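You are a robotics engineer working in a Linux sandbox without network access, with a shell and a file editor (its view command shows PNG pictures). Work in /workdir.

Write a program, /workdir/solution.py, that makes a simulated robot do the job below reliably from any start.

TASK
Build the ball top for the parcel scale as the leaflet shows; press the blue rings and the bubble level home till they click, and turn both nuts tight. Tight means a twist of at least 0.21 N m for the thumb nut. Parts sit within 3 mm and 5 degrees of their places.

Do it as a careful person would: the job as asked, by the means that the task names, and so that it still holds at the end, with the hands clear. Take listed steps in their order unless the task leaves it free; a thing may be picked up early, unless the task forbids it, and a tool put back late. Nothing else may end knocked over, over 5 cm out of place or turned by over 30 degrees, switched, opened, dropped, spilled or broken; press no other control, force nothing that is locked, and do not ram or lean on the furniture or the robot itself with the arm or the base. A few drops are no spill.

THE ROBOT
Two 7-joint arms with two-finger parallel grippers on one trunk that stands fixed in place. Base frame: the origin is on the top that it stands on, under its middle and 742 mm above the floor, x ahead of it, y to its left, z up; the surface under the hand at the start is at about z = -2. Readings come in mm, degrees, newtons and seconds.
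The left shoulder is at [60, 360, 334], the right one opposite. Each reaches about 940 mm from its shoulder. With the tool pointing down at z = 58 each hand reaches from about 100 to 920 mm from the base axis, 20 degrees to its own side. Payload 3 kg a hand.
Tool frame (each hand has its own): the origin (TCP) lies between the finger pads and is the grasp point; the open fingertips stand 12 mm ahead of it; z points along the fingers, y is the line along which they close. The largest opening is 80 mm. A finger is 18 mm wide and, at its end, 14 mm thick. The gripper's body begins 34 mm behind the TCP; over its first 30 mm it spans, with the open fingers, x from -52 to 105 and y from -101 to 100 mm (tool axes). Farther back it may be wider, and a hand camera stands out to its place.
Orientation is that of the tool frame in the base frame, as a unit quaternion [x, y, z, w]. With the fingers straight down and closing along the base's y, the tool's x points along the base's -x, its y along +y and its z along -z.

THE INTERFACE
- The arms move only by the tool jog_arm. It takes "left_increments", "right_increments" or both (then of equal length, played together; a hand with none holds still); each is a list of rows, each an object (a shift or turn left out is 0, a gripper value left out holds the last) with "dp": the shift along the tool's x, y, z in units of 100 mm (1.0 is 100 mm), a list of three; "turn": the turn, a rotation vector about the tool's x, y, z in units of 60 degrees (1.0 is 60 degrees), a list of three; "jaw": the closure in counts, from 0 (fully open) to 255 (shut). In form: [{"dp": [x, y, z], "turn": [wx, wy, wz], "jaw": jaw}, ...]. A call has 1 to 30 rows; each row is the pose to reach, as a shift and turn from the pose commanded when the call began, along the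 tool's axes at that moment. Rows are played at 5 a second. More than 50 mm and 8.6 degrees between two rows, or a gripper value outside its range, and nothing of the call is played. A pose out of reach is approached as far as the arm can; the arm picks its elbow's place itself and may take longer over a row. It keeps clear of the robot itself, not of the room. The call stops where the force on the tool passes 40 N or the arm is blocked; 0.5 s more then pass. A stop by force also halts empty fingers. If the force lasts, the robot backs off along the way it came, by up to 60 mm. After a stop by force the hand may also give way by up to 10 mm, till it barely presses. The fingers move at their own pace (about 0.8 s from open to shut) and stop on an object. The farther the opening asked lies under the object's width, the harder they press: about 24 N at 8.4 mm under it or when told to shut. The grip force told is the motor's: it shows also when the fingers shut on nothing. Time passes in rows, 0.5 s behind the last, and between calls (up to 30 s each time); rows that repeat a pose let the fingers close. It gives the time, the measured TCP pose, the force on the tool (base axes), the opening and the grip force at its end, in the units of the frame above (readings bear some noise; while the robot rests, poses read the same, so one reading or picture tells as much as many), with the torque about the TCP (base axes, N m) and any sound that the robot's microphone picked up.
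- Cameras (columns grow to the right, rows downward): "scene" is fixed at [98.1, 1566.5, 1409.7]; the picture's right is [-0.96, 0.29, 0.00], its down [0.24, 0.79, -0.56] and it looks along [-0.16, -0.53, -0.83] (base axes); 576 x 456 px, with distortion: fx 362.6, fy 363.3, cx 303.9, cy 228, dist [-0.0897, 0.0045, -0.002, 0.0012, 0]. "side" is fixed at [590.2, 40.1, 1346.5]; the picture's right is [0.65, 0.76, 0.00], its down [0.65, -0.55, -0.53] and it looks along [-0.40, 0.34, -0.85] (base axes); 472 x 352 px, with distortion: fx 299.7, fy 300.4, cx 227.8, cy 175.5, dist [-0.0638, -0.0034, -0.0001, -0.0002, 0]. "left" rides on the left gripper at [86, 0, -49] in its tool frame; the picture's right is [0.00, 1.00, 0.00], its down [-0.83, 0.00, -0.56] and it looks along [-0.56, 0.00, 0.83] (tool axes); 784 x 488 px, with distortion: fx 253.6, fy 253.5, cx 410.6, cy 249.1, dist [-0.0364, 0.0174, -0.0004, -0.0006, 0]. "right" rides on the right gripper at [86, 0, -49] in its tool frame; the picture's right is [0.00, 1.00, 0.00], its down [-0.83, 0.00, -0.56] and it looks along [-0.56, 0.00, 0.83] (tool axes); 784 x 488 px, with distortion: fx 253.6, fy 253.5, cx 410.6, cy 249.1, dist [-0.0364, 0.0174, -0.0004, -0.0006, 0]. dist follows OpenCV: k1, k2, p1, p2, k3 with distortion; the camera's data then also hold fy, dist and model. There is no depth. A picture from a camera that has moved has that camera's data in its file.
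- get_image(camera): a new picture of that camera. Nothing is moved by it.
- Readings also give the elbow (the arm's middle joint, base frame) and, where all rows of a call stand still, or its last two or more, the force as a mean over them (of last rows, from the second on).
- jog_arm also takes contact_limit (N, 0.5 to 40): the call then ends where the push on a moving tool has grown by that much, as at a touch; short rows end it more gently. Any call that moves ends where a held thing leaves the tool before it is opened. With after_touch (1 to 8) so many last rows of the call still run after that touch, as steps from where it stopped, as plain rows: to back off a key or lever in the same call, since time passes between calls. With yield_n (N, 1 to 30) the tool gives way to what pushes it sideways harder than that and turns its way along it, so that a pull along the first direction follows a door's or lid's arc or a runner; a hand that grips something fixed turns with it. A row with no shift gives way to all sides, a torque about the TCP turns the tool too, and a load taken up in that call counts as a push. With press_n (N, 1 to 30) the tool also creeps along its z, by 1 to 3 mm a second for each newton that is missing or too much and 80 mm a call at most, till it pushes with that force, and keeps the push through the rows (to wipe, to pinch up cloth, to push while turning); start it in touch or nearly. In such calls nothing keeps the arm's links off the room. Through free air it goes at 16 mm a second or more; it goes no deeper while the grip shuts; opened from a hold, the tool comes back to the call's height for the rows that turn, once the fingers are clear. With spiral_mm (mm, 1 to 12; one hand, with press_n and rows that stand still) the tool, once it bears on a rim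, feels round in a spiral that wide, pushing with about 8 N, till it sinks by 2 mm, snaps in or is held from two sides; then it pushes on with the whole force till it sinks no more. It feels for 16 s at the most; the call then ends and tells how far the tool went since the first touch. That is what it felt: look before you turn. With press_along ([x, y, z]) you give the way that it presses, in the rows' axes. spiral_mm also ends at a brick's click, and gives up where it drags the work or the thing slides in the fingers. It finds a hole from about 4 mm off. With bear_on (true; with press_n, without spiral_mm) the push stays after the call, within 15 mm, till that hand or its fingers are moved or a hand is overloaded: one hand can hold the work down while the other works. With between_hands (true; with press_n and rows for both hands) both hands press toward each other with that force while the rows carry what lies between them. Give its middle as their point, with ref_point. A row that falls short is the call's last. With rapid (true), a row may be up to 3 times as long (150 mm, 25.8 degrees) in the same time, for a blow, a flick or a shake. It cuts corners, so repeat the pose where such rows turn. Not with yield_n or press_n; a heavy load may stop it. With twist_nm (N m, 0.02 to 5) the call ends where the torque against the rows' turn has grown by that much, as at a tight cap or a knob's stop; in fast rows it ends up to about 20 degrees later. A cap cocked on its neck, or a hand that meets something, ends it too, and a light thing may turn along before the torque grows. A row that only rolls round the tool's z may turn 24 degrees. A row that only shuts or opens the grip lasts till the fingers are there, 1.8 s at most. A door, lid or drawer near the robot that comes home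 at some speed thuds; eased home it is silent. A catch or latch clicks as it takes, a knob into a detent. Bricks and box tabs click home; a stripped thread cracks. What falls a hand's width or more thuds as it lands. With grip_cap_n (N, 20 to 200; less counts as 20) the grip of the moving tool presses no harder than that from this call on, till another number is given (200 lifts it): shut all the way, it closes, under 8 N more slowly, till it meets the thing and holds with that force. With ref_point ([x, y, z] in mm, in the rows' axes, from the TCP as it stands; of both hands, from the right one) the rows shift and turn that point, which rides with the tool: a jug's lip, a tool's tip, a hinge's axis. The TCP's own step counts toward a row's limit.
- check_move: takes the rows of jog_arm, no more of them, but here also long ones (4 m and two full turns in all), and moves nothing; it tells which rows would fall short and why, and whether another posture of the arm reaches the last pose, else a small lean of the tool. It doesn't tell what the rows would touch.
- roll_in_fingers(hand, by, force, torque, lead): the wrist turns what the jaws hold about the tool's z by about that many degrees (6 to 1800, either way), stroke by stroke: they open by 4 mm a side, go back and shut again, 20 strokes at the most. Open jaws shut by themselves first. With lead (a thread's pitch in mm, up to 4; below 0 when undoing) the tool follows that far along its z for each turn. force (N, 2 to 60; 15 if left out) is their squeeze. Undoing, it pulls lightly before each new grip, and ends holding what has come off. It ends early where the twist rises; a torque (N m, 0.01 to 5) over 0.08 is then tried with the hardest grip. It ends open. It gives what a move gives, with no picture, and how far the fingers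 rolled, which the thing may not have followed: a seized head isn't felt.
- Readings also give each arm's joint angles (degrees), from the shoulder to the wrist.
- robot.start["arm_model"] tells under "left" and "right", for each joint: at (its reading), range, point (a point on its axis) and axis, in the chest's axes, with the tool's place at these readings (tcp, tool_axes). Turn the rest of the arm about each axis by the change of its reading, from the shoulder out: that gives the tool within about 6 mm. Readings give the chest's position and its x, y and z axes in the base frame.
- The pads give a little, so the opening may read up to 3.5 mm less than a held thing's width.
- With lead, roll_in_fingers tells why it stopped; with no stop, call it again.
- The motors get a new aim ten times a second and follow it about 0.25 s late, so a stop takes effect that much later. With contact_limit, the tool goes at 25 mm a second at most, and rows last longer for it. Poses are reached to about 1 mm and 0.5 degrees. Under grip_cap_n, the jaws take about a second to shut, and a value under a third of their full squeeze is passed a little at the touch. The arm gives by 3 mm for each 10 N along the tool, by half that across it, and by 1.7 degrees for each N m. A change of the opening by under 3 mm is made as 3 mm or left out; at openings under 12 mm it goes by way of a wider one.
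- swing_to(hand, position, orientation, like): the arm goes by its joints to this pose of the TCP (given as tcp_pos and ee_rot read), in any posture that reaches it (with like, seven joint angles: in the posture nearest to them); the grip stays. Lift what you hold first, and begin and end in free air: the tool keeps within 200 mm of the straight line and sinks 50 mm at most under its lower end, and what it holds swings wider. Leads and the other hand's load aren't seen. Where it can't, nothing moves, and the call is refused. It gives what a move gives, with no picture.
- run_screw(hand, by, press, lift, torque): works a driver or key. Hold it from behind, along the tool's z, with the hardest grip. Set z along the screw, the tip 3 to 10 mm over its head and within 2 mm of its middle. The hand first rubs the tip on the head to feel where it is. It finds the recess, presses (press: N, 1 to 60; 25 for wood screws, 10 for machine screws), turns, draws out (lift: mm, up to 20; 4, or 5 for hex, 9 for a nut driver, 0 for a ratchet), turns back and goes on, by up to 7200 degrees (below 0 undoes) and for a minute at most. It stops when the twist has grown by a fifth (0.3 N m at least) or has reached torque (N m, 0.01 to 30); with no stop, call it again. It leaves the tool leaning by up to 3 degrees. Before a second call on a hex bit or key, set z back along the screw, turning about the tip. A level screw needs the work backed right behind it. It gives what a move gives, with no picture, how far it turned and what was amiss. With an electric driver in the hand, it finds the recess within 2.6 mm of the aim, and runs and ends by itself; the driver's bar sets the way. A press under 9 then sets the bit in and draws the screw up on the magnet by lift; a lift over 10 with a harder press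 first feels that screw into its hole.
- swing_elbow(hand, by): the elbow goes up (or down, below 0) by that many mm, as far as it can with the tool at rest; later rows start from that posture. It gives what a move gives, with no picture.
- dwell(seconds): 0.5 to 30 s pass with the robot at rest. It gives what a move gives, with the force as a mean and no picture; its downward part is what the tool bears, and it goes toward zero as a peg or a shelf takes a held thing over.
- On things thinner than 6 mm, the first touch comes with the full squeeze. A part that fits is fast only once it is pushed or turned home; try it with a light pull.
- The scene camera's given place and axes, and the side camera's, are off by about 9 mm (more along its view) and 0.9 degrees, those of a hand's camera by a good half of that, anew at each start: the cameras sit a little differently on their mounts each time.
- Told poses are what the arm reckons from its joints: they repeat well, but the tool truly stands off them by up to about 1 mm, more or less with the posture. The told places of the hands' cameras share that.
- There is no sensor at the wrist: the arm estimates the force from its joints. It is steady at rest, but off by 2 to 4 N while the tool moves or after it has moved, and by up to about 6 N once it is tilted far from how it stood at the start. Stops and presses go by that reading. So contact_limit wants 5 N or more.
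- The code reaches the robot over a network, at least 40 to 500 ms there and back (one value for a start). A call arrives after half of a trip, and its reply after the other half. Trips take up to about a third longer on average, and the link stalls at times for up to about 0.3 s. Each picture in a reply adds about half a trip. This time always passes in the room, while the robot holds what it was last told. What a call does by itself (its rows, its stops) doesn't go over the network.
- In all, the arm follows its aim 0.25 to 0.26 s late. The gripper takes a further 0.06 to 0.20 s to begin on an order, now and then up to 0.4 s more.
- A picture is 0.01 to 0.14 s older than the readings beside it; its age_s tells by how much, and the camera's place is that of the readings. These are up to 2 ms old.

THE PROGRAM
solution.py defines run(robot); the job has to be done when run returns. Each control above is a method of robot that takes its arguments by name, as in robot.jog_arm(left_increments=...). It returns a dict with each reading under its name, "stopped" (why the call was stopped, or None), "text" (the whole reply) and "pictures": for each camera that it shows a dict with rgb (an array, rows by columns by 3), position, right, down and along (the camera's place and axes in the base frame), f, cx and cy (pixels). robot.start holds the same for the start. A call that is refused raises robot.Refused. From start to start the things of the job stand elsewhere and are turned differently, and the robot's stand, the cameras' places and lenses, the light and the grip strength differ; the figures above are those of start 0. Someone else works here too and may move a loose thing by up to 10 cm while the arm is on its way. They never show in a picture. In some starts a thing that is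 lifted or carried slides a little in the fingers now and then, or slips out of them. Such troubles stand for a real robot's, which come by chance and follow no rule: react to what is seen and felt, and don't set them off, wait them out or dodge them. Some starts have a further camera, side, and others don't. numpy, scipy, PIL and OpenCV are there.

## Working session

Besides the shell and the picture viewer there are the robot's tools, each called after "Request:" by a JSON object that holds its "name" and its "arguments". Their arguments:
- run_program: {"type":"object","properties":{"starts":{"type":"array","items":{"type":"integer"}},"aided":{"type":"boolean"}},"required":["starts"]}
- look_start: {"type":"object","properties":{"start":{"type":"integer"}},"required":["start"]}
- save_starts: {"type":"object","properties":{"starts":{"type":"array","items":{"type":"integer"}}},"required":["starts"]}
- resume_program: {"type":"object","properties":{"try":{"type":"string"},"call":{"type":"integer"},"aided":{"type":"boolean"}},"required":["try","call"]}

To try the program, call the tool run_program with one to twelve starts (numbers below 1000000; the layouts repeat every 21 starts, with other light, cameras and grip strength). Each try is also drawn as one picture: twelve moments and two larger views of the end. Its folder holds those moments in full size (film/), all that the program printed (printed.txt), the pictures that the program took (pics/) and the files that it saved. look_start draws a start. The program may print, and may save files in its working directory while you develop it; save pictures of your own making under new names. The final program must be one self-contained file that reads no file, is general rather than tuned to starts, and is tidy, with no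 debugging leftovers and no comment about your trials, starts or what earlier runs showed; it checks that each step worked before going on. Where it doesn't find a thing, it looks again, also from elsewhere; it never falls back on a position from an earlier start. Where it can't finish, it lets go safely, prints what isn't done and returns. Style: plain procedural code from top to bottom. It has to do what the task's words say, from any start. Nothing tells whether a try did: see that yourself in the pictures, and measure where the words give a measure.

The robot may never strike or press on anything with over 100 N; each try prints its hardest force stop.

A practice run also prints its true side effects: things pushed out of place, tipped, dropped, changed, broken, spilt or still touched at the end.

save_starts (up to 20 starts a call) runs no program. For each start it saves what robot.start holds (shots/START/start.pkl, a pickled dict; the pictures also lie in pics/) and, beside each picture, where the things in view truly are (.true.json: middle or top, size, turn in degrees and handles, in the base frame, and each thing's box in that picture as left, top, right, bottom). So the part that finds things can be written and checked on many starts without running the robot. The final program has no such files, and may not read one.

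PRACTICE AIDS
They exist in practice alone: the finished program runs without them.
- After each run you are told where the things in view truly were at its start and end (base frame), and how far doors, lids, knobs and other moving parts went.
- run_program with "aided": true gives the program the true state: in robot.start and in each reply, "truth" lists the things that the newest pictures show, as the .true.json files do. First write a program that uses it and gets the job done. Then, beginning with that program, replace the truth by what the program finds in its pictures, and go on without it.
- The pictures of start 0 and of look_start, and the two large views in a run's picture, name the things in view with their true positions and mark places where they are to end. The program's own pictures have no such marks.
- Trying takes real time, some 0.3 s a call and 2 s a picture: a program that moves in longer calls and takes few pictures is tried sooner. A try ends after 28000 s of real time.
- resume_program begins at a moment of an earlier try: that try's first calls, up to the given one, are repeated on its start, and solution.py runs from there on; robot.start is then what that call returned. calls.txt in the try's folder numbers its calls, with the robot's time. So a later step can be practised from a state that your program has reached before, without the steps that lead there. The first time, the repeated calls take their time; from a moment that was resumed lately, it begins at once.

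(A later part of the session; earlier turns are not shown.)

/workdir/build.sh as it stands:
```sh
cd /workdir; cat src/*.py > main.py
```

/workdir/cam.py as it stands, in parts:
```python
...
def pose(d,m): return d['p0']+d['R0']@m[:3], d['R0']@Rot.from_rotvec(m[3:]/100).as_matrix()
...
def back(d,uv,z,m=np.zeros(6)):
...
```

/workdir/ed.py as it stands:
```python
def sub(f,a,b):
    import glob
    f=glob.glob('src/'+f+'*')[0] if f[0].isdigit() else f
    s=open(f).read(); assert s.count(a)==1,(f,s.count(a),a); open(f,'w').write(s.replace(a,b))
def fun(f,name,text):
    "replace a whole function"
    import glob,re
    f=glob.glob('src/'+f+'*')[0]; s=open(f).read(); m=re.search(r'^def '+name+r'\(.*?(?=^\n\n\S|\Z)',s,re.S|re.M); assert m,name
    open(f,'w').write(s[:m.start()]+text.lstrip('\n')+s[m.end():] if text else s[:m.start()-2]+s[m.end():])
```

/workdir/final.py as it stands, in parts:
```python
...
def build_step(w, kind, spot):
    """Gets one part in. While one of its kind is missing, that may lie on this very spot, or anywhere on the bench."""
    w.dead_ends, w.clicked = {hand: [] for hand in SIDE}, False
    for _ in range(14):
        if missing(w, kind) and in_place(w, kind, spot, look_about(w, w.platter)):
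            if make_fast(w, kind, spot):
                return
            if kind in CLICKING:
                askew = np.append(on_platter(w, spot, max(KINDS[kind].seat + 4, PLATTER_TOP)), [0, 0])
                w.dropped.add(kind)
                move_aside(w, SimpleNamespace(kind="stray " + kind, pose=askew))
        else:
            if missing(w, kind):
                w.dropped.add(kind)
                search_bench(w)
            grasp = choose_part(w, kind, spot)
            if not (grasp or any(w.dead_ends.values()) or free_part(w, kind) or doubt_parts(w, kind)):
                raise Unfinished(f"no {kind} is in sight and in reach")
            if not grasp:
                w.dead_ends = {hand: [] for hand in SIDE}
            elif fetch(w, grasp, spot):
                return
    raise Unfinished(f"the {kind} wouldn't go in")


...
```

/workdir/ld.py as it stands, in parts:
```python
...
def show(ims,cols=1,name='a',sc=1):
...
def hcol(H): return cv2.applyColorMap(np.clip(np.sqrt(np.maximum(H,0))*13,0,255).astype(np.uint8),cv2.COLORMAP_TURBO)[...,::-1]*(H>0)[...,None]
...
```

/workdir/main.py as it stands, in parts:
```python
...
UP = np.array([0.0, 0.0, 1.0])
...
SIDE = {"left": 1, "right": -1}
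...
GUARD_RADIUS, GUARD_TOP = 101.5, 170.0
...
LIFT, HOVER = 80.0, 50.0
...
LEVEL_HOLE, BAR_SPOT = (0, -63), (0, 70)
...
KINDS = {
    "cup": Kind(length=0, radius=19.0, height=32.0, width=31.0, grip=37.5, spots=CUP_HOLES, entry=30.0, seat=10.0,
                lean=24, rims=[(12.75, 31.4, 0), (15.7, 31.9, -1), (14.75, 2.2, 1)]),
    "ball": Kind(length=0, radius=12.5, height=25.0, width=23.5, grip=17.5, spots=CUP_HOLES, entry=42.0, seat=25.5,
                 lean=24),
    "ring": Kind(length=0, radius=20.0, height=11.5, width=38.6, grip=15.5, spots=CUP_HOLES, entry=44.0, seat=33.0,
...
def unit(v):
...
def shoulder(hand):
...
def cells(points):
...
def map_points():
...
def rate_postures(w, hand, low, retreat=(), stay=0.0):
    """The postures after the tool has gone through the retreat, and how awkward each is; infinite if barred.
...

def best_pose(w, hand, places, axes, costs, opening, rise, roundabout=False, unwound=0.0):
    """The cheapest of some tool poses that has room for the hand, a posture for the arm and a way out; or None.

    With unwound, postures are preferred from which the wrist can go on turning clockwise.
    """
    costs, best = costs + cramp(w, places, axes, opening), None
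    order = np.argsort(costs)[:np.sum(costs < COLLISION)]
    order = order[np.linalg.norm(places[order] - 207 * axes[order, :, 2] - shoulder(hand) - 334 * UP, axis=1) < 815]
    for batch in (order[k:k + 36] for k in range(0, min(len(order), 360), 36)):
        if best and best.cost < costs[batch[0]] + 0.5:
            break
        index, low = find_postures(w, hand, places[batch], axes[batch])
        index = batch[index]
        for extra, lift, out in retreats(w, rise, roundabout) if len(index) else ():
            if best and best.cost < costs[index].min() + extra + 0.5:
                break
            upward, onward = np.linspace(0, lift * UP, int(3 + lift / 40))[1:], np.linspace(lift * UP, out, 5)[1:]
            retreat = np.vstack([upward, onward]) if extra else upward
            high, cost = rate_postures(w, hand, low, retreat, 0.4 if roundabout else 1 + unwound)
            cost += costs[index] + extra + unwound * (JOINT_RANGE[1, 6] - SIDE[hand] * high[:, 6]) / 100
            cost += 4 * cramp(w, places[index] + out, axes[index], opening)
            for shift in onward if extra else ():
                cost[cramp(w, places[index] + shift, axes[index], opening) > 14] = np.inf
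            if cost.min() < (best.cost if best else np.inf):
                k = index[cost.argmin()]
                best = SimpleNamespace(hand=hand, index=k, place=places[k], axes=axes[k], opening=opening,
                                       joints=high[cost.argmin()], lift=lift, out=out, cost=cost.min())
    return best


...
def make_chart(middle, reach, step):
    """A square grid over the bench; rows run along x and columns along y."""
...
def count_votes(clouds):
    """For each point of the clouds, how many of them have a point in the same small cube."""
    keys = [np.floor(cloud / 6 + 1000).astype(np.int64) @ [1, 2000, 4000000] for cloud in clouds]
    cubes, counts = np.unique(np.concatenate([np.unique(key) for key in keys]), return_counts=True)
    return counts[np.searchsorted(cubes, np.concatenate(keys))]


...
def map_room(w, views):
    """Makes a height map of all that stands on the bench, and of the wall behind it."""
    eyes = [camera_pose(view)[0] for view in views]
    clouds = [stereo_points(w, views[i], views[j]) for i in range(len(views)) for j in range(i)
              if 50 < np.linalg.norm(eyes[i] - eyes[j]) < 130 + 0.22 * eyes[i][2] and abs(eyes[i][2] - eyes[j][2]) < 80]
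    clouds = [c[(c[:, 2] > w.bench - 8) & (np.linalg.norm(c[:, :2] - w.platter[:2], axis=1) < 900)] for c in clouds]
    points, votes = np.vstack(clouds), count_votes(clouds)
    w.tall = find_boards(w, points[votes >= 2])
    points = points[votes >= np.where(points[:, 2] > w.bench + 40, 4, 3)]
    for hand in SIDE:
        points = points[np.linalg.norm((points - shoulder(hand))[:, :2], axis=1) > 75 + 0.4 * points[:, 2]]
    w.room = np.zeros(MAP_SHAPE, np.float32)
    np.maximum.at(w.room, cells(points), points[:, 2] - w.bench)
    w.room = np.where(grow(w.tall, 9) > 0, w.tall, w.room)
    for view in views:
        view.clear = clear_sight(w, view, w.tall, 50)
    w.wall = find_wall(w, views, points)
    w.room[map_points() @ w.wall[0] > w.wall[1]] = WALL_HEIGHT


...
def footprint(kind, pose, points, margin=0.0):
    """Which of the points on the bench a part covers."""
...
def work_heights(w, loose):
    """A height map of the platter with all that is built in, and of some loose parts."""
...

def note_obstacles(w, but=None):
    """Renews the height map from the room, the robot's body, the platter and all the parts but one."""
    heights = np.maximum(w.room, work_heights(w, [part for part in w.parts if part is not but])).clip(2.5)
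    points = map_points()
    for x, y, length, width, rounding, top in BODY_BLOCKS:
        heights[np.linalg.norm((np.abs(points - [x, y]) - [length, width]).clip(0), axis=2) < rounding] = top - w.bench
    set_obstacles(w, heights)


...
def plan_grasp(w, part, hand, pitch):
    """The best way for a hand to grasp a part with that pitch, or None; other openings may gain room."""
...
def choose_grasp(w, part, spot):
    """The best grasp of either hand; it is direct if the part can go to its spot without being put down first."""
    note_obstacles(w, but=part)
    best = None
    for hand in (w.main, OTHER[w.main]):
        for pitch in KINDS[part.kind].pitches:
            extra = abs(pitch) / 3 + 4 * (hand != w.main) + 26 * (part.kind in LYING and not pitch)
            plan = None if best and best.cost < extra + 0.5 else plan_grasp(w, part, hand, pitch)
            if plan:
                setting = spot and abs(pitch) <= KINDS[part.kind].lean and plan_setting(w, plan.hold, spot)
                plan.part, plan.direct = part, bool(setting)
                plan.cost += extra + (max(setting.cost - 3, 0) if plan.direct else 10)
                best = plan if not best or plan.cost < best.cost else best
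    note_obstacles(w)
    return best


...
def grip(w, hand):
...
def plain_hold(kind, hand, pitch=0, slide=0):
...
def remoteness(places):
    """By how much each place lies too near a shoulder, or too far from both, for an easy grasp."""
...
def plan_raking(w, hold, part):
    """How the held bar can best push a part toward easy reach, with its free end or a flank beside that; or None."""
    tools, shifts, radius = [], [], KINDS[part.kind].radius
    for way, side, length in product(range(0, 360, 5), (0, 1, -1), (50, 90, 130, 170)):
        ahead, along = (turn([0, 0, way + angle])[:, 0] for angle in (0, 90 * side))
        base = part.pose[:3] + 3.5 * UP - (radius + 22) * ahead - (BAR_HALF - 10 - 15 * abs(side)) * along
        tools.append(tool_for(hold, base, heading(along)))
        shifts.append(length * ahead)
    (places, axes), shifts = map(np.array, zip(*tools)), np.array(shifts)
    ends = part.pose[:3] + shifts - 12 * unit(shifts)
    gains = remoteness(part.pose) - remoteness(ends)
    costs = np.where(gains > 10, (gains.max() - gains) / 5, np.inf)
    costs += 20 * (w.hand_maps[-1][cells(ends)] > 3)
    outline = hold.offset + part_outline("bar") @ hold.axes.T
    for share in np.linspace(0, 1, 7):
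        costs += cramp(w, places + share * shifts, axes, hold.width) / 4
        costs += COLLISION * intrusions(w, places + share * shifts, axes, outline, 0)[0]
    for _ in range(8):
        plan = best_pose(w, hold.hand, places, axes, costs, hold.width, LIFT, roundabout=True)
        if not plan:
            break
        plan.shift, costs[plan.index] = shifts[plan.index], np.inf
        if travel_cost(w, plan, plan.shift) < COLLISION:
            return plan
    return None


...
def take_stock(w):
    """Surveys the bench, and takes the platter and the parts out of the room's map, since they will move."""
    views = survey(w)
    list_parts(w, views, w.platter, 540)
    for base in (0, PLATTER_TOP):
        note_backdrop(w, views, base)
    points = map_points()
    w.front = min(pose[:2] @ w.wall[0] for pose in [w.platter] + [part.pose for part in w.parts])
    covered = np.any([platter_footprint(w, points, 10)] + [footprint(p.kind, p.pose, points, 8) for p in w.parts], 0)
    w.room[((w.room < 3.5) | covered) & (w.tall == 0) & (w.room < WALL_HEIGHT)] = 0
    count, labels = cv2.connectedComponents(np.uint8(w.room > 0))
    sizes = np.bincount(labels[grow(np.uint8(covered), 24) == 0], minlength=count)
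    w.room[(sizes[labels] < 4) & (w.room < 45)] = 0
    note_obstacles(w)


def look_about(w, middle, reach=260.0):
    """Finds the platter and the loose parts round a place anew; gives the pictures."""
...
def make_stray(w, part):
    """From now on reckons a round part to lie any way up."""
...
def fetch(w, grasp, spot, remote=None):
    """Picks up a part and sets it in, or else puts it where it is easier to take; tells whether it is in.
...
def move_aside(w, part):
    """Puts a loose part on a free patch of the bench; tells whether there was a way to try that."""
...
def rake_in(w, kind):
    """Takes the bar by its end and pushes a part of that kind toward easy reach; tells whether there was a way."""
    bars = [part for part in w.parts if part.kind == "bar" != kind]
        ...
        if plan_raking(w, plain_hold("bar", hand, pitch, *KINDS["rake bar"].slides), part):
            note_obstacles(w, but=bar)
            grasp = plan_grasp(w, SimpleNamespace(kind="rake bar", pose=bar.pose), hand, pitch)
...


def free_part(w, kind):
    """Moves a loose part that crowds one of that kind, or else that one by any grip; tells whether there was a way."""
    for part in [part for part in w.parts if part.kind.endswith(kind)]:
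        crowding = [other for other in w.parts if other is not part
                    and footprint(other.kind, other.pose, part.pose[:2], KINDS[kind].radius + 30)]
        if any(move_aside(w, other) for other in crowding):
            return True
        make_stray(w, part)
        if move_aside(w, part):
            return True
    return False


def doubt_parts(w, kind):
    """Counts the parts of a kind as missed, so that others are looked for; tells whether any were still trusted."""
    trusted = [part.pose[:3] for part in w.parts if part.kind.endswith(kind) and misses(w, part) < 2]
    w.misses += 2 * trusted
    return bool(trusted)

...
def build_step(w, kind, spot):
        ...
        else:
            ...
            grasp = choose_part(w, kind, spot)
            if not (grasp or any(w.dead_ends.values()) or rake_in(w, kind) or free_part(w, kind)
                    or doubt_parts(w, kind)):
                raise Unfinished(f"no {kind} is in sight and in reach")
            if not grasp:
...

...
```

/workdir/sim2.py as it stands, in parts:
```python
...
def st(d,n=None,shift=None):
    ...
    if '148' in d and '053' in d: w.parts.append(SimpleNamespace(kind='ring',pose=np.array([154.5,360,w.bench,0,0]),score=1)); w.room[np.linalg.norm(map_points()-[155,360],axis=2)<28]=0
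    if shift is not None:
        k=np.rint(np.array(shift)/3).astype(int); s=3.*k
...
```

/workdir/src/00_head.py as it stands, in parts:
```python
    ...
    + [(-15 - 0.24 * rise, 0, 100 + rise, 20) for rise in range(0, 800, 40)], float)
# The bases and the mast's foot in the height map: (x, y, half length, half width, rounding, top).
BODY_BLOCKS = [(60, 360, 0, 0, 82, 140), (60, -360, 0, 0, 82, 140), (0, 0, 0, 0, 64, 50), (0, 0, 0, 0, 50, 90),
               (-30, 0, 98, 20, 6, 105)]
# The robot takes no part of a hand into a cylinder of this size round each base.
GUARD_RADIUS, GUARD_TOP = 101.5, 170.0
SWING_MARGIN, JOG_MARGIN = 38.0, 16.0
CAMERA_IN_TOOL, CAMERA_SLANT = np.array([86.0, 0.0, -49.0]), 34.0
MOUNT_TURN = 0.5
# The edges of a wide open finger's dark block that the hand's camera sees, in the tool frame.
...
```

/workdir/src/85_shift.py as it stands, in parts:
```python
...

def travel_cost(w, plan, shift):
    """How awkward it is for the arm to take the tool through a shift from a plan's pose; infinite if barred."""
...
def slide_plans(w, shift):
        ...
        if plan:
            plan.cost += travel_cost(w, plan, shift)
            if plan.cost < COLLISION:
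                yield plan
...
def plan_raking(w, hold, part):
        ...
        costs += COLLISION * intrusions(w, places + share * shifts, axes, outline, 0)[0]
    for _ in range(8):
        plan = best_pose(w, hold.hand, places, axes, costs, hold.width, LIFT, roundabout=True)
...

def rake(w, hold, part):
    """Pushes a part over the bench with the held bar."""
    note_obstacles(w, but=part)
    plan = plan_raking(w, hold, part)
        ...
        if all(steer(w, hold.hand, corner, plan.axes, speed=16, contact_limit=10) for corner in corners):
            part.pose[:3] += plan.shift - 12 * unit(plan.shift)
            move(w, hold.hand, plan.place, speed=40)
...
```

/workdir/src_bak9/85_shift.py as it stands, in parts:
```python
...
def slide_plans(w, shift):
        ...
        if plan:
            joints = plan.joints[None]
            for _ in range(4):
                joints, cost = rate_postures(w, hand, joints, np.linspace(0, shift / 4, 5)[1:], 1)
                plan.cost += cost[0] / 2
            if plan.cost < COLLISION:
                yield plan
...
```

```bash
cd /workdir && tail -n 5 s1.txt s2.txt | cut -c1-1500
```

```text
==> s1.txt <==
125s SHIFT [0. 0.] [] [31. 31.], c, c, c, c, cup[236 395]l c13 p-12 o50 [  0   0  39   0 160] r45 [ 0  0 80], b, b, b, b, ball[260 464]l c11 p24 o37 [ 0  0 20  0 29] r34 [ 0  0 80], r, r, r, r, l, b, n, n OK

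==> s2.txt <==
50s SHIFT [0. 0.] [] [0. 0.], c, c, c, c, b, b, b, b, b, r, r, r, r, r, l, bar[860 778]l c18 p12 o32 [ 96  -1  24   0 180] r43 [ 0  0 80], n, n OK
```

```bash
cd /workdir && ls runs/053_start148/state*.z runs/053_start149/state*.z | sed 's/.*state//' | tr '\n' ' '; cat > t97.py <<'E'
from sim2 import *
import main
bp=main.best_pose
def spy(w,hand,places,axes,costs,*a,**k):
    o=np.argsort(costs)[:3]; r=np.linalg.norm(places[:,:2]-shoulder(hand)[:2],axis=1)
    print('  cands',(costs<100).sum(),((costs<100)&(r<800)).sum(),[(*np.unravel_index(i,(72,3,4)),round(costs[i]),round(r[i])) for i in o].__repr__().replace('np.int64',''))
    return bp(w,hand,places,axes,costs,*a,**k)
main.best_pose=spy
for d,n in (('053_start148',9999),('053_start149',9999)):
    w=st(d,n); part=max(w.parts,key=lambda p:remoteness(p.pose)*(p.kind!='bar')); print(d,part.kind,part.pose,remoteness(part.pose)); note_obstacles(w,but=part)
    for pitch in (0,-24,-33):
        t=time.time(); p=plan_raking(w,plain_hold('bar','left',pitch,-100),part); print(pitch,round(time.time()-t,1),p and (p.place,p.shift,p.cost,p.joints))
E
python t97.py 2>&1 | cut -c1-200 | uniq | head -50
```

```text
112.z 130.z 150.z 180.z 198.z 220.z 238.z 258.z 276.z 361.z 455.z 548.z 634.z 73.z 94.z 111.z 129.z 56.z 75.z 93.z 053_start148 ring [154.5  360.    -8.78   0.     0.  ] 131.0
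  cands 0 0 [((18), (0), (1), 1835, 260), ((20), (0), (1), 1839, 275), ((18), (0), (0), 1943, 260)]
0 0.2 None
  cands 0 0 [((18), (0), (1), 1835, 260), ((20), (0), (1), 1850, 275), ((18), (0), (0), 1944, 260)]
-24 0.2 None
  cands 0 0 [((18), (0), (1), 1835, 260), ((18), (0), (0), 1944, 260), ((18), (0), (3), 1966, 260)]
-33 0.2 None
053_start149 cup [756.84 935.87  -4.87   0.     0.  ] 94.00063746857518
  cands 8 0 [((48), (1), (0), 12, 898), ((49), (1), (0), 12, 881), ((50), (1), (0), 12, 865)]
0 0.2 None
  cands 7 0 [((48), (1), (0), 12, 898), ((49), (1), (0), 12, 881), ((50), (1), (0), 12, 865)]
-24 0.2 None
  cands 6 0 [((48), (1), (0), 12, 898), ((49), (1), (0), 12, 881), ((50), (1), (0), 12, 865)]
-33 0.2 None
```

```bash
cd /workdir && python - <<'E'
from sim2 import *
ims=[]
for d,c in (('053_start148',(200,360)),('053_start149',(680,860))):
    w=st(d,9999); ch=make_chart(np.array(c,float),300,1.25); H=w.hand_maps[0]; im=np.ascontiguousarray(hcol(H*(H>2.5))[cells(ch.points)]); ims.append(im)
    if '148' in d:
        print(H[cells(np.array([[(x,y) for y in range(130,600,20)] for x in (140,146,155,167)]))].round().astype(int))
show(ims,2)
E
```

```text
[[  2   2   2   2   2   2   2   2   2   2   2 149 149   2   2   2  12   2   2   2   2   2   2   2]
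 [  2   2   2   2   2   2   2   2   2   2   2  12  12   2   2   2  12   2   2   2   2   2   2   2]
 [  2   2   2   2   2   2   2   2   2   2   2  12  12   2   2   2  10   2   2   2   2   2   2   2]
 [  2   2   2   2   2   2   2   2   2   2   2  12  12   2   2   2   2   2   2   2   2   2   2   2]]
```

View /workdir/v/a.png

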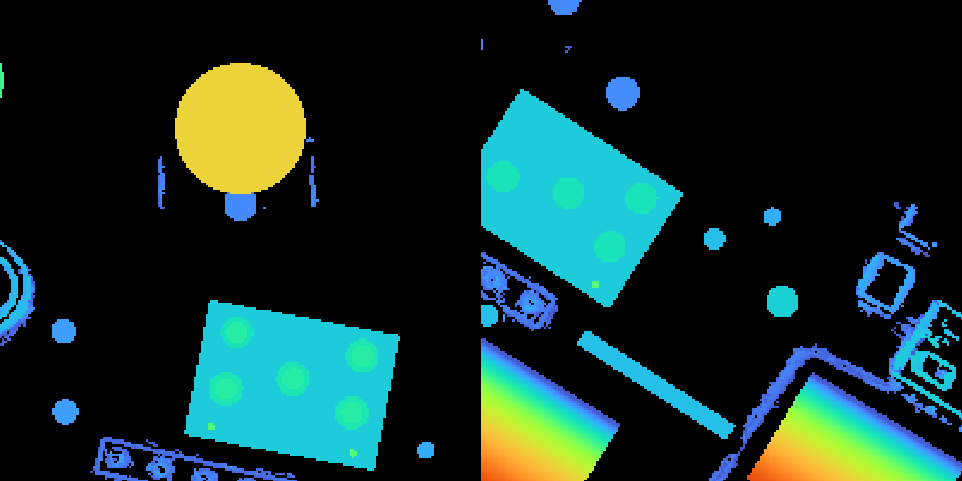

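```bash
cd /workdir && python - <<'E'
from ed import *
import re
sub('60','''def note_obstacles(w, but=None):
    """Renews the height map from the room, the robot's body, the platter and all the parts but one."""
    heights = np.maximum(w.room, work_heights(w, [part for part in w.parts if part is not but])).clip(2.5)
    points = map_points()''','''def note_obstacles(w, but=()):
    """Renews the height map from the room, the robot's body, the platter and all the parts but some."""
    loose = [part for part in w.parts if all(part is not other for other in but)]
    heights, points = np.maximum(w.room, work_heights(w, loose)).clip(2.5), map_points()''')
sub('70','note_obstacles(w, but=part)','note_obstacles(w, but=[part])')
sub('85','note_obstacles(w, but=part)','note_obstacles(w, but=[part])')
sub('90','note_obstacles(w, but=part)','note_obstacles(w, but=[bar, part])')
sub('90','note_obstacles(w, but=bar)','note_obstacles(w, but=[bar])')
sub('85','''    tools, shifts, radius = [], [], KINDS[part.kind].radius
''','''    tools, shifts, kind = [], [], KINDS[part.kind]
    waist = part.pose[:3] + (kind.height / 2 - 2) * UP
''')
sub('85','base = part.pose[:3] + 3.5 * UP - (radius + 22) * ahead','base = waist - (kind.radius + 22) * ahead')
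sub('00','''# The bases and the mast's foot in the height map: (x, y, half length, half width, rounding, top).
BODY_BLOCKS = [(60, 360, 0, 0, 82, 140), (60, -360, 0, 0, 82, 140),''','''# The bases and the mast's foot in the height map: (x, y, half length, half width, rounding, top).
BODY_BLOCKS = [(60, 360, 0, 0, 78, 140), (60, -360, 0, 0, 78, 140),''')
sub('90','''    count, labels = cv2.connectedComponents''','''    for hand in SIDE:
        w.room[(np.abs(points - shoulder(hand)[:2]).max(2) < BASE_MAT) & (w.room < 20)] = 0
    count, labels = cv2.connectedComponents''')
sub('00','''GUARD_RADIUS, GUARD_TOP = 101.5, 170.0
''','''GUARD_RADIUS, GUARD_TOP = 101.5, 170.0
# Half the side of the mat under each base, over which parts slide freely.
BASE_MAT = 108.0
''')
sub('90','''        crowding = [other for other in w.parts if other is not part
                    and footprint(other.kind, other.pose, part.pose[:2], KINDS[kind].radius + 30)]''','''        room = KINDS[kind].radius + 30 + min(remoteness(part.pose), 80)
        crowding = [other for other in w.parts
                    if other is not part and footprint(other.kind, other.pose, part.pose[:2], room)]''')
sub('sim2.py',"    if shift is not None:","    w.room[(np.abs(map_points()-[60,360]).max(2)<108)&(w.room<20)]=0\n    if shift is not None:")
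sub('sim2.py',"def st(","main.in_place=lambda w,k,s,v:bool(v)\ndef st(")
sub('t97.py','but=part',"but=[part]+[p for p in w.parts if p.kind=='bar']")
E
sh build.sh; python t97.py 2>&1 | cut -c1-200 | uniq | head -30; (python sim2.py 053_start148 9999 > s1.txt 2>&1 &  python sim2.py 053_start149 9999 > s2.txt 2>&1; wait); tail -n 5 s1.txt s2.txt | cut -c1-1500
```

```text
053_start148 ring [154.5  360.    -8.78   0.     0.  ] 131.0
  cands 32 32 [((52), (0), (2), 9, 275), ((20), (0), (2), 9, 275), ((57), (0), (1), 10, 236)]
  cands 31 31 [((52), (0), (2), 9, 275), ((57), (0), (1), 10, 236), ((56), (0), (1), 11, 244)]
  cands 30 30 [((57), (0), (1), 10, 236), ((56), (0), (1), 11, 244), ((16), (0), (1), 12, 244)]
  cands 29 29 [((57), (0), (1), 10, 236), ((56), (0), (1), 11, 244), ((16), (0), (1), 12, 244)]
  cands 28 28 [((57), (0), (1), 10, 236), ((56), (0), (1), 11, 244), ((16), (0), (1), 12, 244)]
  cands 27 27 [((57), (0), (1), 10, 236), ((56), (0), (1), 11, 244), ((16), (0), (1), 12, 244)]
  cands 26 26 [((57), (0), (1), 10, 236), ((56), (0), (1), 11, 244), ((16), (0), (1), 12, 244)]
  cands 25 25 [((57), (0), (1), 10, 236), ((56), (0), (1), 11, 244), ((16), (0), (1), 12, 244)]
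0 5.5 None
  cands 38 38 [((55), (0), (2), 1, 252), ((17), (0), (2), 1, 252), ((54), (0), (2), 4, 260)]
  cands 37 37 [((17), (0), (2), 1, 252), ((54), (0), (2), 4, 260), ((18), (0), (2), 4, 260)]
  cands 36 36 [((54), (0), (2), 4, 260), ((18), (0), (2), 4, 260), ((53), (0), (2), 6, 267)]
  cands 35 35 [((18), (0), (2), 4, 260), ((53), (0), (2), 6, 267), ((19), (0), (2), 7, 267)]
  cands 34 34 [((53), (0), (2), 6, 267), ((19), (0), (2), 7, 267), ((52), (0), (2), 9, 275)]
  cands 33 33 [((19), (0), (2), 7, 267), ((52), (0), (2), 9, 275), ((57), (0), (1), 9, 236)]
  cands 32 32 [((19), (0), (2), 7, 267), ((57), (0), (1), 9, 236), ((56), (0), (1), 11, 244)]
  cands 31 31 [((57), (0), (1), 9, 236), ((56), (0), (1), 11, 244), ((20), (0), (2), 13, 275)]
-24 1.3 None
  cands 37 37 [((51), (0), (3), 1, 282), ((55), (0), (2), 1, 252), ((17), (0), (2), 1, 252)]
  cands 36 36 [((55), (0), (2), 1, 252), ((17), (0), (2), 1, 252), ((54), (0), (2), 4, 260)]
  cands 35 35 [((17), (0), (2), 1, 252), ((54), (0), (2), 4, 260), ((18), (0), (2), 4, 260)]
  cands 34 34 [((54), (0), (2), 4, 260), ((18), (0), (2), 4, 260), ((53), (0), (2), 6, 267)]
  cands 33 33 [((18), (0), (2), 4, 260), ((53), (0), (2), 6, 267), ((52), (0), (2), 9, 275)]
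  cands 32 32 [((53), (0), (2), 6, 267), ((52), (0), (2), 9, 275), ((57), (0), (1), 9, 236)]
  cands 31 31 [((52), (0), (2), 9, 275), ((57), (0), (1), 9, 236), ((56), (0), (1), 11, 244)]
  cands 30 30 [((57), (0), (1), 9, 236), ((56), (0), (1), 11, 244), ((55), (0), (1), 13, 252)]
-33 1.2 None
053_start149 cup [756.84 935.87  -4.87   0.     0.  ] 94.00063746857518
  cands 26 0 [((43), (2), (1), 4, 949), ((42), (2), (1), 5, 933), ((41), (2), (1), 5, 917)]
==> s1.txt <==
51s SHIFT [0. 0.] [] [31. 31.], b, RAKE (array([154.5 , 602.  ,  16.97]), array([ -0., -90.,   0.]), np.float64(27.273549007368814), array([80.,  0., 80.])), SHORT [ 111.  -20. -162.  158.  110.   -6.  107.], SHORT [ 130.  -17. -162.  164.  162.    1.   56.], SHORT [ 108.  -22. -162.  153.  131.   -8.   83.], ring[154 282]r c41 p-33 RELAY o52 [ -6   0  21   0 120] r54 [57 57 80], r, l, b, n, n OK

==> s2.txt <==
45s SHIFT [0. 0.] [] [0. 0.], bar[860 778]l c23 p-33 RELAY o32 [-100    2   25    0    0] r31 [ 0  0 80], RAKE (array([797.84, 750.87,  34.1 ]), array([-50.,   0.,   0.]), np.float64(20.570914427978774), array([ 0.,  0., 80.])), cup[719 936]l c22 p-33 RELAY o50 [ 0  0 40  0 39] r54 [ 0  0 80], c, b, b, b, b, b, r, r, r, r, r, l, b, n, n OK
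```

```bash
cd /workdir && python - <<'E'
from ed import *
sub('20','roundabout=False, unwound=0.0):','roundabout=False, unwound=0.0, strokes=None):')
sub('20','''can go on turning clockwise.
''','''can go on turning clockwise. With strokes, the arm must
    also be able to take the tool through each pose's stroke and back.
''')
sub('20','''            high, cost = rate_postures(w, hand, low, retreat, 0.4''','''            if strokes is not None:
                retreat = [share * strokes[index] for share in (0.25, 0.5, 0.75, 1.05, 0.7, 0.35, 0)] + list(retreat)
            high, cost = rate_postures(w, hand, low, retreat, 0.4''')
fun('85','travel_cost','')
sub('85','''            plan.cost += travel_cost(w, plan, shift)
''','''            joints = plan.joints[None]
            for _ in range(4):
                joints, cost = rate_postures(w, hand, joints, np.linspace(0, shift / 4, 5)[1:], 1)
                plan.cost += cost[0] / 2
''')
s=open('src/85_shift.py').read(); a=s.index('    for _ in range(8):'); b=s.index('\n\ndef rake(')
open('src/85_shift.py','w').write(s[:a]+'''    plan = best_pose(w, hold.hand, places, axes, costs, hold.width, LIFT, roundabout=True, strokes=shifts)
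    if plan:
        plan.shift, plan.end = shifts[plan.index], ends[plan.index]
    return plan
'''+s[b:])
sub('85','part.pose[:3] += plan.shift - 12 * unit(plan.shift)','part.pose[:3] = plan.end')
sub('t97.py','main.best_pose=spy','')
sub('t97.py',"for pitch in (0,-24,-33):","for pitch,h in product((0,-24,-33),SIDE):")
sub('t97.py',"'left',pitch,-100),part); print(pitch,","h,pitch,-100),part); print(h,pitch,")
E
sh build.sh; python t97.py 2>&1 | sed 's/array//g;s/np.float64//g' | cut -c1-200
```

```text
053_start148 ring [154.5  360.    -8.78   0.     0.  ] 131.0
left 0 1.7 None
right 0 1.4 (([196.52, 121.68,  16.97]), ([-15.63,  88.63,   0.  ]), (20.677977177768945), ([ 74.22,  16.74,  -0.04, 137.23,   0.03,  26.02, -25.84]))
left -24 2.3 (([112.48, 598.32,  16.97]), ([  8.68, -49.24,   0.  ]), (22.076334931490702), ([ -62.81,   -7.85,  -19.6 ,  168.61,    7.06,   41.89, -167.93]))
right -24 0.7 (([154.5 , 118.  ,  16.97]), ([  0., 130.,   0.]), (5.499916493768975), ([ 57.92,  17.75,  17.21, 152.17,  -7.23, -12.33,  -9.33]))
left -33 2.1 (([133.41, 601.08,  16.97]), ([  7.84, -89.66,   0.  ]), (13.389497143170718), ([ -78.46,   -0.89,    0.38,  161.03,   11.57,   52.29, -172.82]))
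right -33 0.5 (([133.41, 118.92,  16.97]), ([ 11.33, 129.51,   0.  ]), (6.823207442942177), ([  16.22,   31.2 ,   53.06,  138.2 , -132.6 ,   13.9 ,  103.74]))
053_start149 cup [756.84 935.87  -4.87   0.     0.  ] 94.00063746857518
left 0 0.2 None
right 0 0.2 None
left -24 0.2 None
right -24 0.2 None
left -33 0.3 (([797.84, 750.87,  31.13]), ([-50.,   0.,   0.]), (49.17476826661283), ([-14.95,  68.68, -16.36,  49.2 , -19.82,  52.91,  81.18]))
right -33 0.2 None
```

```bash
cd /workdir && python - <<'E'
from ed import *
fun('90','rake_in','''
def rake_in(w, bar, part):
    """Takes the bar by its end and pushes a remote part toward easy reach; tells whether there was a way to try."""
    ways = list(product(SIDE, KINDS["rake bar"].pitches))
    note_obstacles(w, but=[bar, part])
    plans = [plan_raking(w, plain_hold("bar", *way, *KINDS["rake bar"].slides), part) for way in ways]
    note_obstacles(w, but=[bar])
    handle = SimpleNamespace(kind="rake bar", pose=bar.pose)
    grasps = [plan and plan_grasp(w, handle, *way) for way, plan in zip(ways, plans)]
    note_obstacles(w)
    if not any(grasps):
        return any(plans) and move_aside(w, bar)
    grasp = grasps[np.argmin([grasp.cost + plan.cost if grasp else np.inf for grasp, plan in zip(grasps, plans)])]
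    grasp.part, grasp.direct = bar, False
    fetch(w, grasp, BAR_SPOT, part)
    look_about(w, part.pose)
    return True
''')
fun('90','free_part','''
def free_part(w, kind):
    """Makes a part of that kind easier to take; tells whether there was a way to try.

    It is pushed into reach, or a loose part that crowds it is moved, or else it is itself moved by any grip.
    """
    for part in [part for part in w.parts if part.kind.endswith(kind)]:
        others, remote = [other for other in w.parts if other is not part], remoteness(part.pose)
        if remote > 20 and any(rake_in(w, other, part) for other in others if other.kind == "bar"):
            return True
        room = KINDS[kind].radius + 30 + min(remote, 80)
        if any(move_aside(w, other) for other in others if footprint(other.kind, other.pose, part.pose[:2], room)):
            return True
        make_stray(w, part)
        if move_aside(w, part):
            return True
    return False
''')
sub('90','''            if not (grasp or any(w.dead_ends.values()) or rake_in(w, kind) or free_part(w, kind)
                    or doubt_parts(w, kind)):
''','''            if not (grasp or any(w.dead_ends.values()) or free_part(w, kind) or doubt_parts(w, kind)):
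''')
E
sh build.sh; (python sim2.py 053_start148 9999 > s1.txt 2>&1 &  python sim2.py 053_start149 56 53,85 > s2.txt 2>&1; wait); tail -n 5 s1.txt s2.txt | sed 's/array//g;s/np.float64//g;s/  */ /g' | cut -c1-2500
```

```text
==> s1.txt <==
53s SHIFT [0. 0.] [] [31. 31.], bar[615 625]l c10 p-33 RELAY o32 [-100 0 25 0 180] r55 [ 0 0 80], RAKE (([133.41, 601.08, 19.93]), ([ 7.84, -89.66, 0. ]), (13.673587073853517), ([ 0., 0., 80.])), ring[161 282]r c34 p-33 RELAY o52 [ 0 0 21 0 143] r54 [80 0 80], r, l, b, n, n OK

==> s2.txt <==
182s SHIFT [-60. -30.] [('ring', ([578., 584.]))] [136. 7.], ring[578 584]l c10 RELAY o52 [ 0 0 16 0 90] r55 [ 0 0 80], SHIFT [-60. -30.] [] [136. 7.], SHIFT [0. 0.] [] [7. 7.], c, c, c, ball[732 935]l c28 p46 RELAY o37 [ 0 0 20 0 217] r35 [ 0 0 80] UNFINISHED no cup is in sight and in reach [('stray cup', ([786., 898.])), ('stray cup', ([ 811., 1020.]))]
```

Request:
{"name": "run_program", "arguments": {"starts": [148,149,1093,1010,8,1072]}}

```text
start 148: the program ran to its end; ended at 1909 s after 875 calls; force stops 0; side effects: none; picture: runs/059_start148/film.png
truly, at the start (base frame, mm): ball top platter middle [381.0, 424.0, 25.0], turned -101.0 degrees; ball cup middle [237.0, 393.0, 7.0], turned -15.0 degrees; steel ball middle [405.0, 637.0, 4.0], turned 107.0 degrees; ball cup middle [182.0, 582.0, 7.0], turned 63.0 degrees; steel ball middle [407.0, 195.0, 4.0], turned -121.0 degrees; ball cup middle [269.0, 691.0, 7.0], turned 128.0 degrees; steel ball middle [260.0, 464.0, 4.0], turned 81.0 degrees; ball cup middle [338.0, 688.0, 7.0], turned 97.0 degrees; steel ball middle [492.0, 95.0, 4.0], turned 163.0 degrees; ball cup middle [568.0, 552.0, 7.0], turned -136.0 degrees; steel ball middle [488.0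, 147.0, 4.0], turned 163.0 degrees; stop bar middle [616.0, 626.0, 4.0], turned 176.0 degrees; retaining ring middle [256.0, 266.0, -3.0], turned 88.0 degrees; retaining ring middle [260.0, 165.0, -3.0], turned -3.0 degrees; retaining ring middle [331.0, 230.0, -3.0], turned 60.0 degrees; retaining ring middle [155.0, 360.0, -3.0], turned 115.0 degrees
truly, at the end (base frame, mm): ball top platter middle [381.0, 424.0, 25.0], turned -101.0 degrees; ball cup middle [316.0, 355.0, 17.0], turned 104.0 degrees; steel ball middle [416.0, 499.0, 30.0], turned 108.0 degrees; ball cup middle [345.0, 513.0, 17.0], turned -99.0 degrees; steel ball middle [375.0, 426.0, 30.0], turned -52.0 degrees; ball cup middle [387.0, 341.0, 17.0], turned 37.0 degrees; steel ball middle [316.0, 355.0, 30.0], turned 53.0 degrees; ball cup middle [416.0, 500.0, 17.0], turned 135.0 degrees; steel ball middle [386.0, 342.0, 30.0], turned 57.0 degrees; ball cup middle [374.0, 426.0, 17.0], turned -110.0 degrees; steel ball middle [345.0, 513.0, 30.0], turned -133.0 degrees; stop bar middle [232.0, 723.0, 4.0], turned 120.0 degrees; retaining ring middle [374.0, 426.0, 30.0], turned 177.0 degrees; retaining ring middle [416.0, 500.0, 30.0], turned -64.0 degrees; retaining ring middle [387.0, 341.0, 30.0], turned 130.0 degrees; retaining ring middle [155.0, 360.0, -3.0], turned 115.0 degrees
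Not finished: the ring wouldn't go in. Not fitted: 1 x ring, 1 x level, 1 x bar, 2 x nut

start 149: the program ran to its end; ended at 1115 s after 562 calls; force stops 0; side effects: none; picture: runs/059_start149/film.png
truly, at the start (base frame, mm): ball top platter middle [628.0, 664.0, 29.0], turned -123.0 degrees; ball cup middle [758.0, 937.0, 12.0], turned 50.0 degrees; steel ball middle [772.0, 568.0, 8.0], turned -81.0 degrees; ball cup middle [491.0, 875.0, 12.0], turned 155.0 degrees; steel ball middle [548.0, 404.0, 8.0], turned -153.0 degrees; ball cup middle [732.0, 814.0, 12.0], turned 94.0 degrees; steel ball middle [644.0, 270.0, 8.0], turned 86.0 degrees; ball cup middle [561.0, 855.0, 12.0], turned 90.0 degrees; steel ball middle [678.0, 852.0, 8.0], turned -129.0 degrees; ball cup middle [430.0, 771.0, 12.0], turned 61.0 degrees; steel ball middle [642.0, 432.0, 14.0], turned 58.0 degrees; stop bar middle [861.0, 778.0, 9.0], turned -123.0 degrees; retaining ring middle [378.0, 664.0, 1.0], turned -25.0 degrees; retaining ring middle [593.0, 355.0, 1.0], turned 90.0 degrees; retaining ring middle [435.0, 542.0, 1.0], turned 52.0 degrees; retaining ring middle [524.0, 500.0, 1.0], turned -28.0 degrees
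truly, at the end (base frame, mm): ball top platter middle [628.0, 664.0, 29.0], turned -123.0 degrees; ball cup middle [758.0, 937.0, 12.0], turned 50.0 degrees; steel ball middle [772.0, 568.0, 8.0], turned -81.0 degrees; ball cup middle [601.0, 586.0, 22.0], turned 62.0 degrees; steel ball middle [548.0, 404.0, 8.0], turned -153.0 degrees; ball cup middle [622.0, 669.0, 22.0], turned 51.0 degrees; steel ball middle [644.0, 270.0, 8.0], turned 86.0 degrees; ball cup middle [627.0, 760.0, 22.0], turned -179.0 degrees; steel ball middle [678.0, 852.0, 8.0], turned -129.0 degrees; ball cup middle [689.0, 721.0, 22.0], turned -45.0 degrees; steel ball middle [642.0, 432.0, 14.0], turned 58.0 degrees; stop bar middle [861.0, 778.0, 9.0], turned -123.0 degrees; retaining ring middle [378.0, 664.0, 1.0], turned -25.0 degrees; retaining ring middle [593.0, 355.0, 1.0], turned 90.0 degrees; retaining ring middle [435.0, 542.0, 1.0], turned 52.0 degrees; retaining ring middle [524.0, 500.0, 1.0], turned -28.0 degrees
Not finished: the cup wouldn't go in. Not fitted: 1 x cup, 5 x ball, 5 x ring, 1 x level, 1 x bar, 2 x nut

start 1093: the program ran to its end; ended at 893 s after 581 calls; force stops 0; side effects: none; picture: runs/059_start1093/film.png
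truly, at the start (base frame, mm): ball top platter middle [450.0, 716.0, 33.0], turned -101.0 degrees; ball cup middle [306.0, 685.0, 15.0], turned -15.0 degrees; steel ball middle [474.0, 928.0, 12.0], turned 107.0 degrees; ball cup middle [252.0, 874.0, 15.0], turned 63.0 degrees; steel ball middle [477.0, 487.0, 12.0], turned -121.0 degrees; ball cup middle [339.0, 983.0, 15.0], turned 128.0 degrees; steel ball middle [330.0, 756.0, 12.0], turned 81.0 degrees; ball cup middle [407.0, 980.0, 15.0], turned 97.0 degrees; steel ball middle [561.0, 387.0, 12.0], turned 163.0 degrees; ball cup middle [637.0, 844.0, 15.0], turned -136.0 degrees; steel ball middle [557.0, 439.0, 12.0], turned 163.0 degrees; stop bar middle [685.0, 918.0, 12.0], turned 176.0 degrees; retaining ring middle [325.0, 557.0, 5.0], turned 88.0 degrees; retaining ring middle [329.0, 457.0, 5.0], turned -3.0 degrees; retaining ring middle [400.0, 521.0, 5.0], turned 60.0 degrees; retaining ring middle [224.0, 652.0, 5.0], turned 115.0 degrees
truly, at the end (base frame, mm): ball top platter middle [450.0, 716.0, 33.0], turned -101.0 degrees; ball cup middle [385.0, 647.0, 25.0], turned -6.0 degrees; steel ball middle [456.0, 634.0, 38.0], turned -24.0 degrees; ball cup middle [443.0, 717.0, 25.0], turned 14.0 degrees; steel ball middle [385.0, 648.0, 38.0], turned 70.0 degrees; ball cup middle [485.0, 791.0, 25.0], turned -167.0 degrees; steel ball middle [485.0, 791.0, 38.0], turned 0.0 degrees; ball cup middle [456.0, 634.0, 25.0], turned -24.0 degrees; steel ball middle [443.0, 717.0, 38.0], turned 174.0 degrees; ball cup middle [415.0, 804.0, 25.0], turned -98.0 degrees; steel ball middle [414.0, 804.0, 38.0], turned 20.0 degrees; stop bar middle [519.0, 703.0, 42.0], turned 79.0 degrees;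 retaining ring middle [443.0, 717.0, 38.0], turned 58.0 degrees; retaining ring middle [415.0, 804.0, 38.0], turned 146.0 degrees; retaining ring middle [456.0, 634.0, 38.0], turned -62.0 degrees; retaining ring middle [485.0, 791.0, 38.0], turned -85.0 degrees
The ball top is built.

start 1010: the program ran to its end; ended at 822 s after 547 calls; force stops 0; side effects: none; picture: runs/059_start1010/film.png
truly, at the start (base frame, mm): ball top platter middle [574.0, 580.0, 25.0], turned -123.0 degrees; ball cup middle [704.0, 852.0, 8.0], turned 50.0 degrees; steel ball middle [719.0, 483.0, 4.0], turned -81.0 degrees; ball cup middle [438.0, 790.0, 8.0], turned 155.0 degrees; steel ball middle [495.0, 319.0, 4.0], turned -153.0 degrees; ball cup middle [679.0, 729.0, 8.0], turned 94.0 degrees; steel ball middle [591.0, 185.0, 4.0], turned 86.0 degrees; ball cup middle [508.0, 771.0, 8.0], turned 90.0 degrees; steel ball middle [625.0, 767.0, 4.0], turned -129.0 degrees; ball cup middle [377.0, 686.0, 8.0], turned 61.0 degrees; steel ball middle [589.0, 347.0, 11.0], turned 58.0 degrees; stop bar middle [808.0, 694.0, 5.0], turned -123.0 degrees; retaining ring middle [324.0, 579.0, -2.0], turned -25.0 degrees; retaining ring middle [540.0, 270.0, -2.0], turned 90.0 degrees; retaining ring middle [382.0, 457.0, -2.0], turned 52.0 degrees; retaining ring middle [471.0, 415.0, -2.0], turned -28.0 degrees
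truly, at the end (base frame, mm): ball top platter middle [574.0, 580.0, 25.0], turned -123.0 degrees; ball cup middle [547.0, 502.0, 18.0], turned -62.0 degrees; steel ball middle [487.0, 542.0, 30.0], turned -179.0 degrees; ball cup middle [575.0, 676.0, 18.0], turned -78.0 degrees; steel ball middle [547.0, 502.0, 30.0], turned 175.0 degrees; ball cup middle [567.0, 584.0, 18.0], turned 60.0 degrees; ball cup middle [487.0, 541.0, 18.0], turned -133.0 degrees; ball cup middle [635.0, 635.0, 18.0], turned 82.0 degrees; stop bar middle [632.0, 541.0, 35.0], turned -123.0 degrees; retaining ring middle [635.0, 635.0, 31.0], turned 70.0 degrees; retaining ring middle [487.0, 541.0, 31.0], turned -96.0 degrees; retaining ring middle [567.0, 584.0, 31.0], turned 88.0 degrees; retaining ring middle [575.0, 676.0, 31.0], turned 19.0 degrees; retaining ring middle [547.0, 502.0, 31.0], turned 42.0 degrees; bubble level middle [521.0, 614.0, 22.0], turned -53.0 degrees; thumb nut middle [682.0, 617.0, 56.0], turned 2.0 degrees
The ball top is built.

start 8: the program ran to its end; ended at 1247 s after 643 calls; force stops 5, the hardest at 47 N; side effects: bt cup0 is still touched; picture: runs/059_start8/film.png
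truly, at the start (base frame, mm): ball top platter middle [229.0, 52.0, 25.0], turned 168.0 degrees; ball cup middle [229.0, 397.0, 7.0], turned -3.0 degrees; steel ball middle [475.0, -133.0, 4.0], turned -101.0 degrees; ball cup middle [174.0, 249.0, 7.0], turned -24.0 degrees; steel ball middle [393.0, 205.0, 4.0], turned 44.0 degrees; ball cup middle [277.0, 235.0, 7.0], turned -102.0 degrees; steel ball middle [422.0, -17.0, 10.0], turned 86.0 degrees; ball cup middle [186.0, 326.0, 7.0], turned -130.0 degrees; steel ball middle [582.0, -197.0, 4.0], turned -168.0 degrees; ball cup middle [314.0, 341.0, 7.0], turned -18.0 degrees; steel ball middle [232.0, -128.0, 4.0], turned -126.0 degrees; stop bar middle [471.0, 246.0, 4.0], turned -103.0 degrees; retaining ring middle [343.0, -230.0, -3.0], turned -180.0 degrees; retaining ring middle [178.0, -216.0, -3.0], turned -121.0 degrees; retaining ring middle [13.0, -164.0, -3.0], turned 28.0 degrees; retaining ring middle [108.0, -88.0, -3.0], turned 173.0 degrees
truly, at the end (base frame, mm): ball top platter middle [245.0, 71.0, 25.0], turned 174.0 degrees; ball cup middle [274.0, 391.0, 663.0], turned -7.0 degrees; steel ball middle [475.0, -133.0, 4.0], turned -101.0 degrees; ball cup middle [323.0, 43.0, 17.0], turned 139.0 degrees; steel ball middle [393.0, 205.0, 4.0], turned 44.0 degrees; ball cup middle [163.0, 59.0, 17.0], turned -49.0 degrees; steel ball middle [422.0, -17.0, 10.0], turned 86.0 degrees; ball cup middle [330.0, 115.0, 17.0], turned 44.0 degrees; steel ball middle [582.0, -197.0, 4.0], turned -168.0 degrees; ball cup middle [245.0, 79.0, 17.0], turned -93.0 degrees; steel ball middle [232.0, -128.0, 4.0], turned -126.0 degrees; stop bar middle [471.0, 246.0, 4.0], turned -103.0 degrees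; retaining ring middle [343.0, -230.0, -3.0], turned -180.0 degrees; retaining ring middle [178.0, -216.0, -3.0], turned -121.0 degrees; retaining ring middle [13.0, -164.0, -3.0], turned 28.0 degrees; retaining ring middle [108.0, -88.0, -3.0], turned 173.0 degrees
Not finished: no cup is in sight and in reach. Not fitted: 1 x cup, 5 x ball, 5 x ring, 1 x level, 1 x bar, 2 x nut

start 1072: the program ran to its end; ended at 1867 s after 848 calls; force stops 0; side effects: none; picture: runs/059_start1072/film.png
truly, at the start (base frame, mm): ball top platter middle [381.0, 424.0, 24.0], turned -101.0 degrees; ball cup middle [237.0, 393.0, 7.0], turned -15.0 degrees; steel ball middle [405.0, 637.0, 3.0], turned 107.0 degrees; ball cup middle [182.0, 582.0, 7.0], turned 63.0 degrees; steel ball middle [407.0, 195.0, 3.0], turned -121.0 degrees; ball cup middle [269.0, 691.0, 7.0], turned 128.0 degrees; steel ball middle [260.0, 464.0, 3.0], turned 81.0 degrees; ball cup middle [338.0, 688.0, 7.0], turned 97.0 degrees; steel ball middle [492.0, 95.0, 3.0], turned 163.0 degrees; ball cup middle [568.0, 552.0, 7.0], turned -136.0 degrees; steel ball middle [488.0, 147.0, 3.0], turned 163.0 degrees; stop bar middle [616.0, 626.0, 4.0], turned 176.0 degrees; retaining ring middle [256.0, 266.0, -4.0], turned 88.0 degrees; retaining ring middle [260.0, 165.0, -4.0], turned -3.0 degrees; retaining ring middle [331.0, 230.0, -4.0], turned 60.0 degrees; retaining ring middle [155.0, 360.0, -4.0], turned 115.0 degrees
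truly, at the end (base frame, mm): 
Not finished: the ring wouldn't go in. Not fitted: 1 x ring, 1 x level, 1 x bar, 2 x nut
```

```bash
cd /workdir; python sm.py 054 | sed 's/RAKE[^|]*\]/RAKE/' | cut -c1-520
```

```text
(no output)
```

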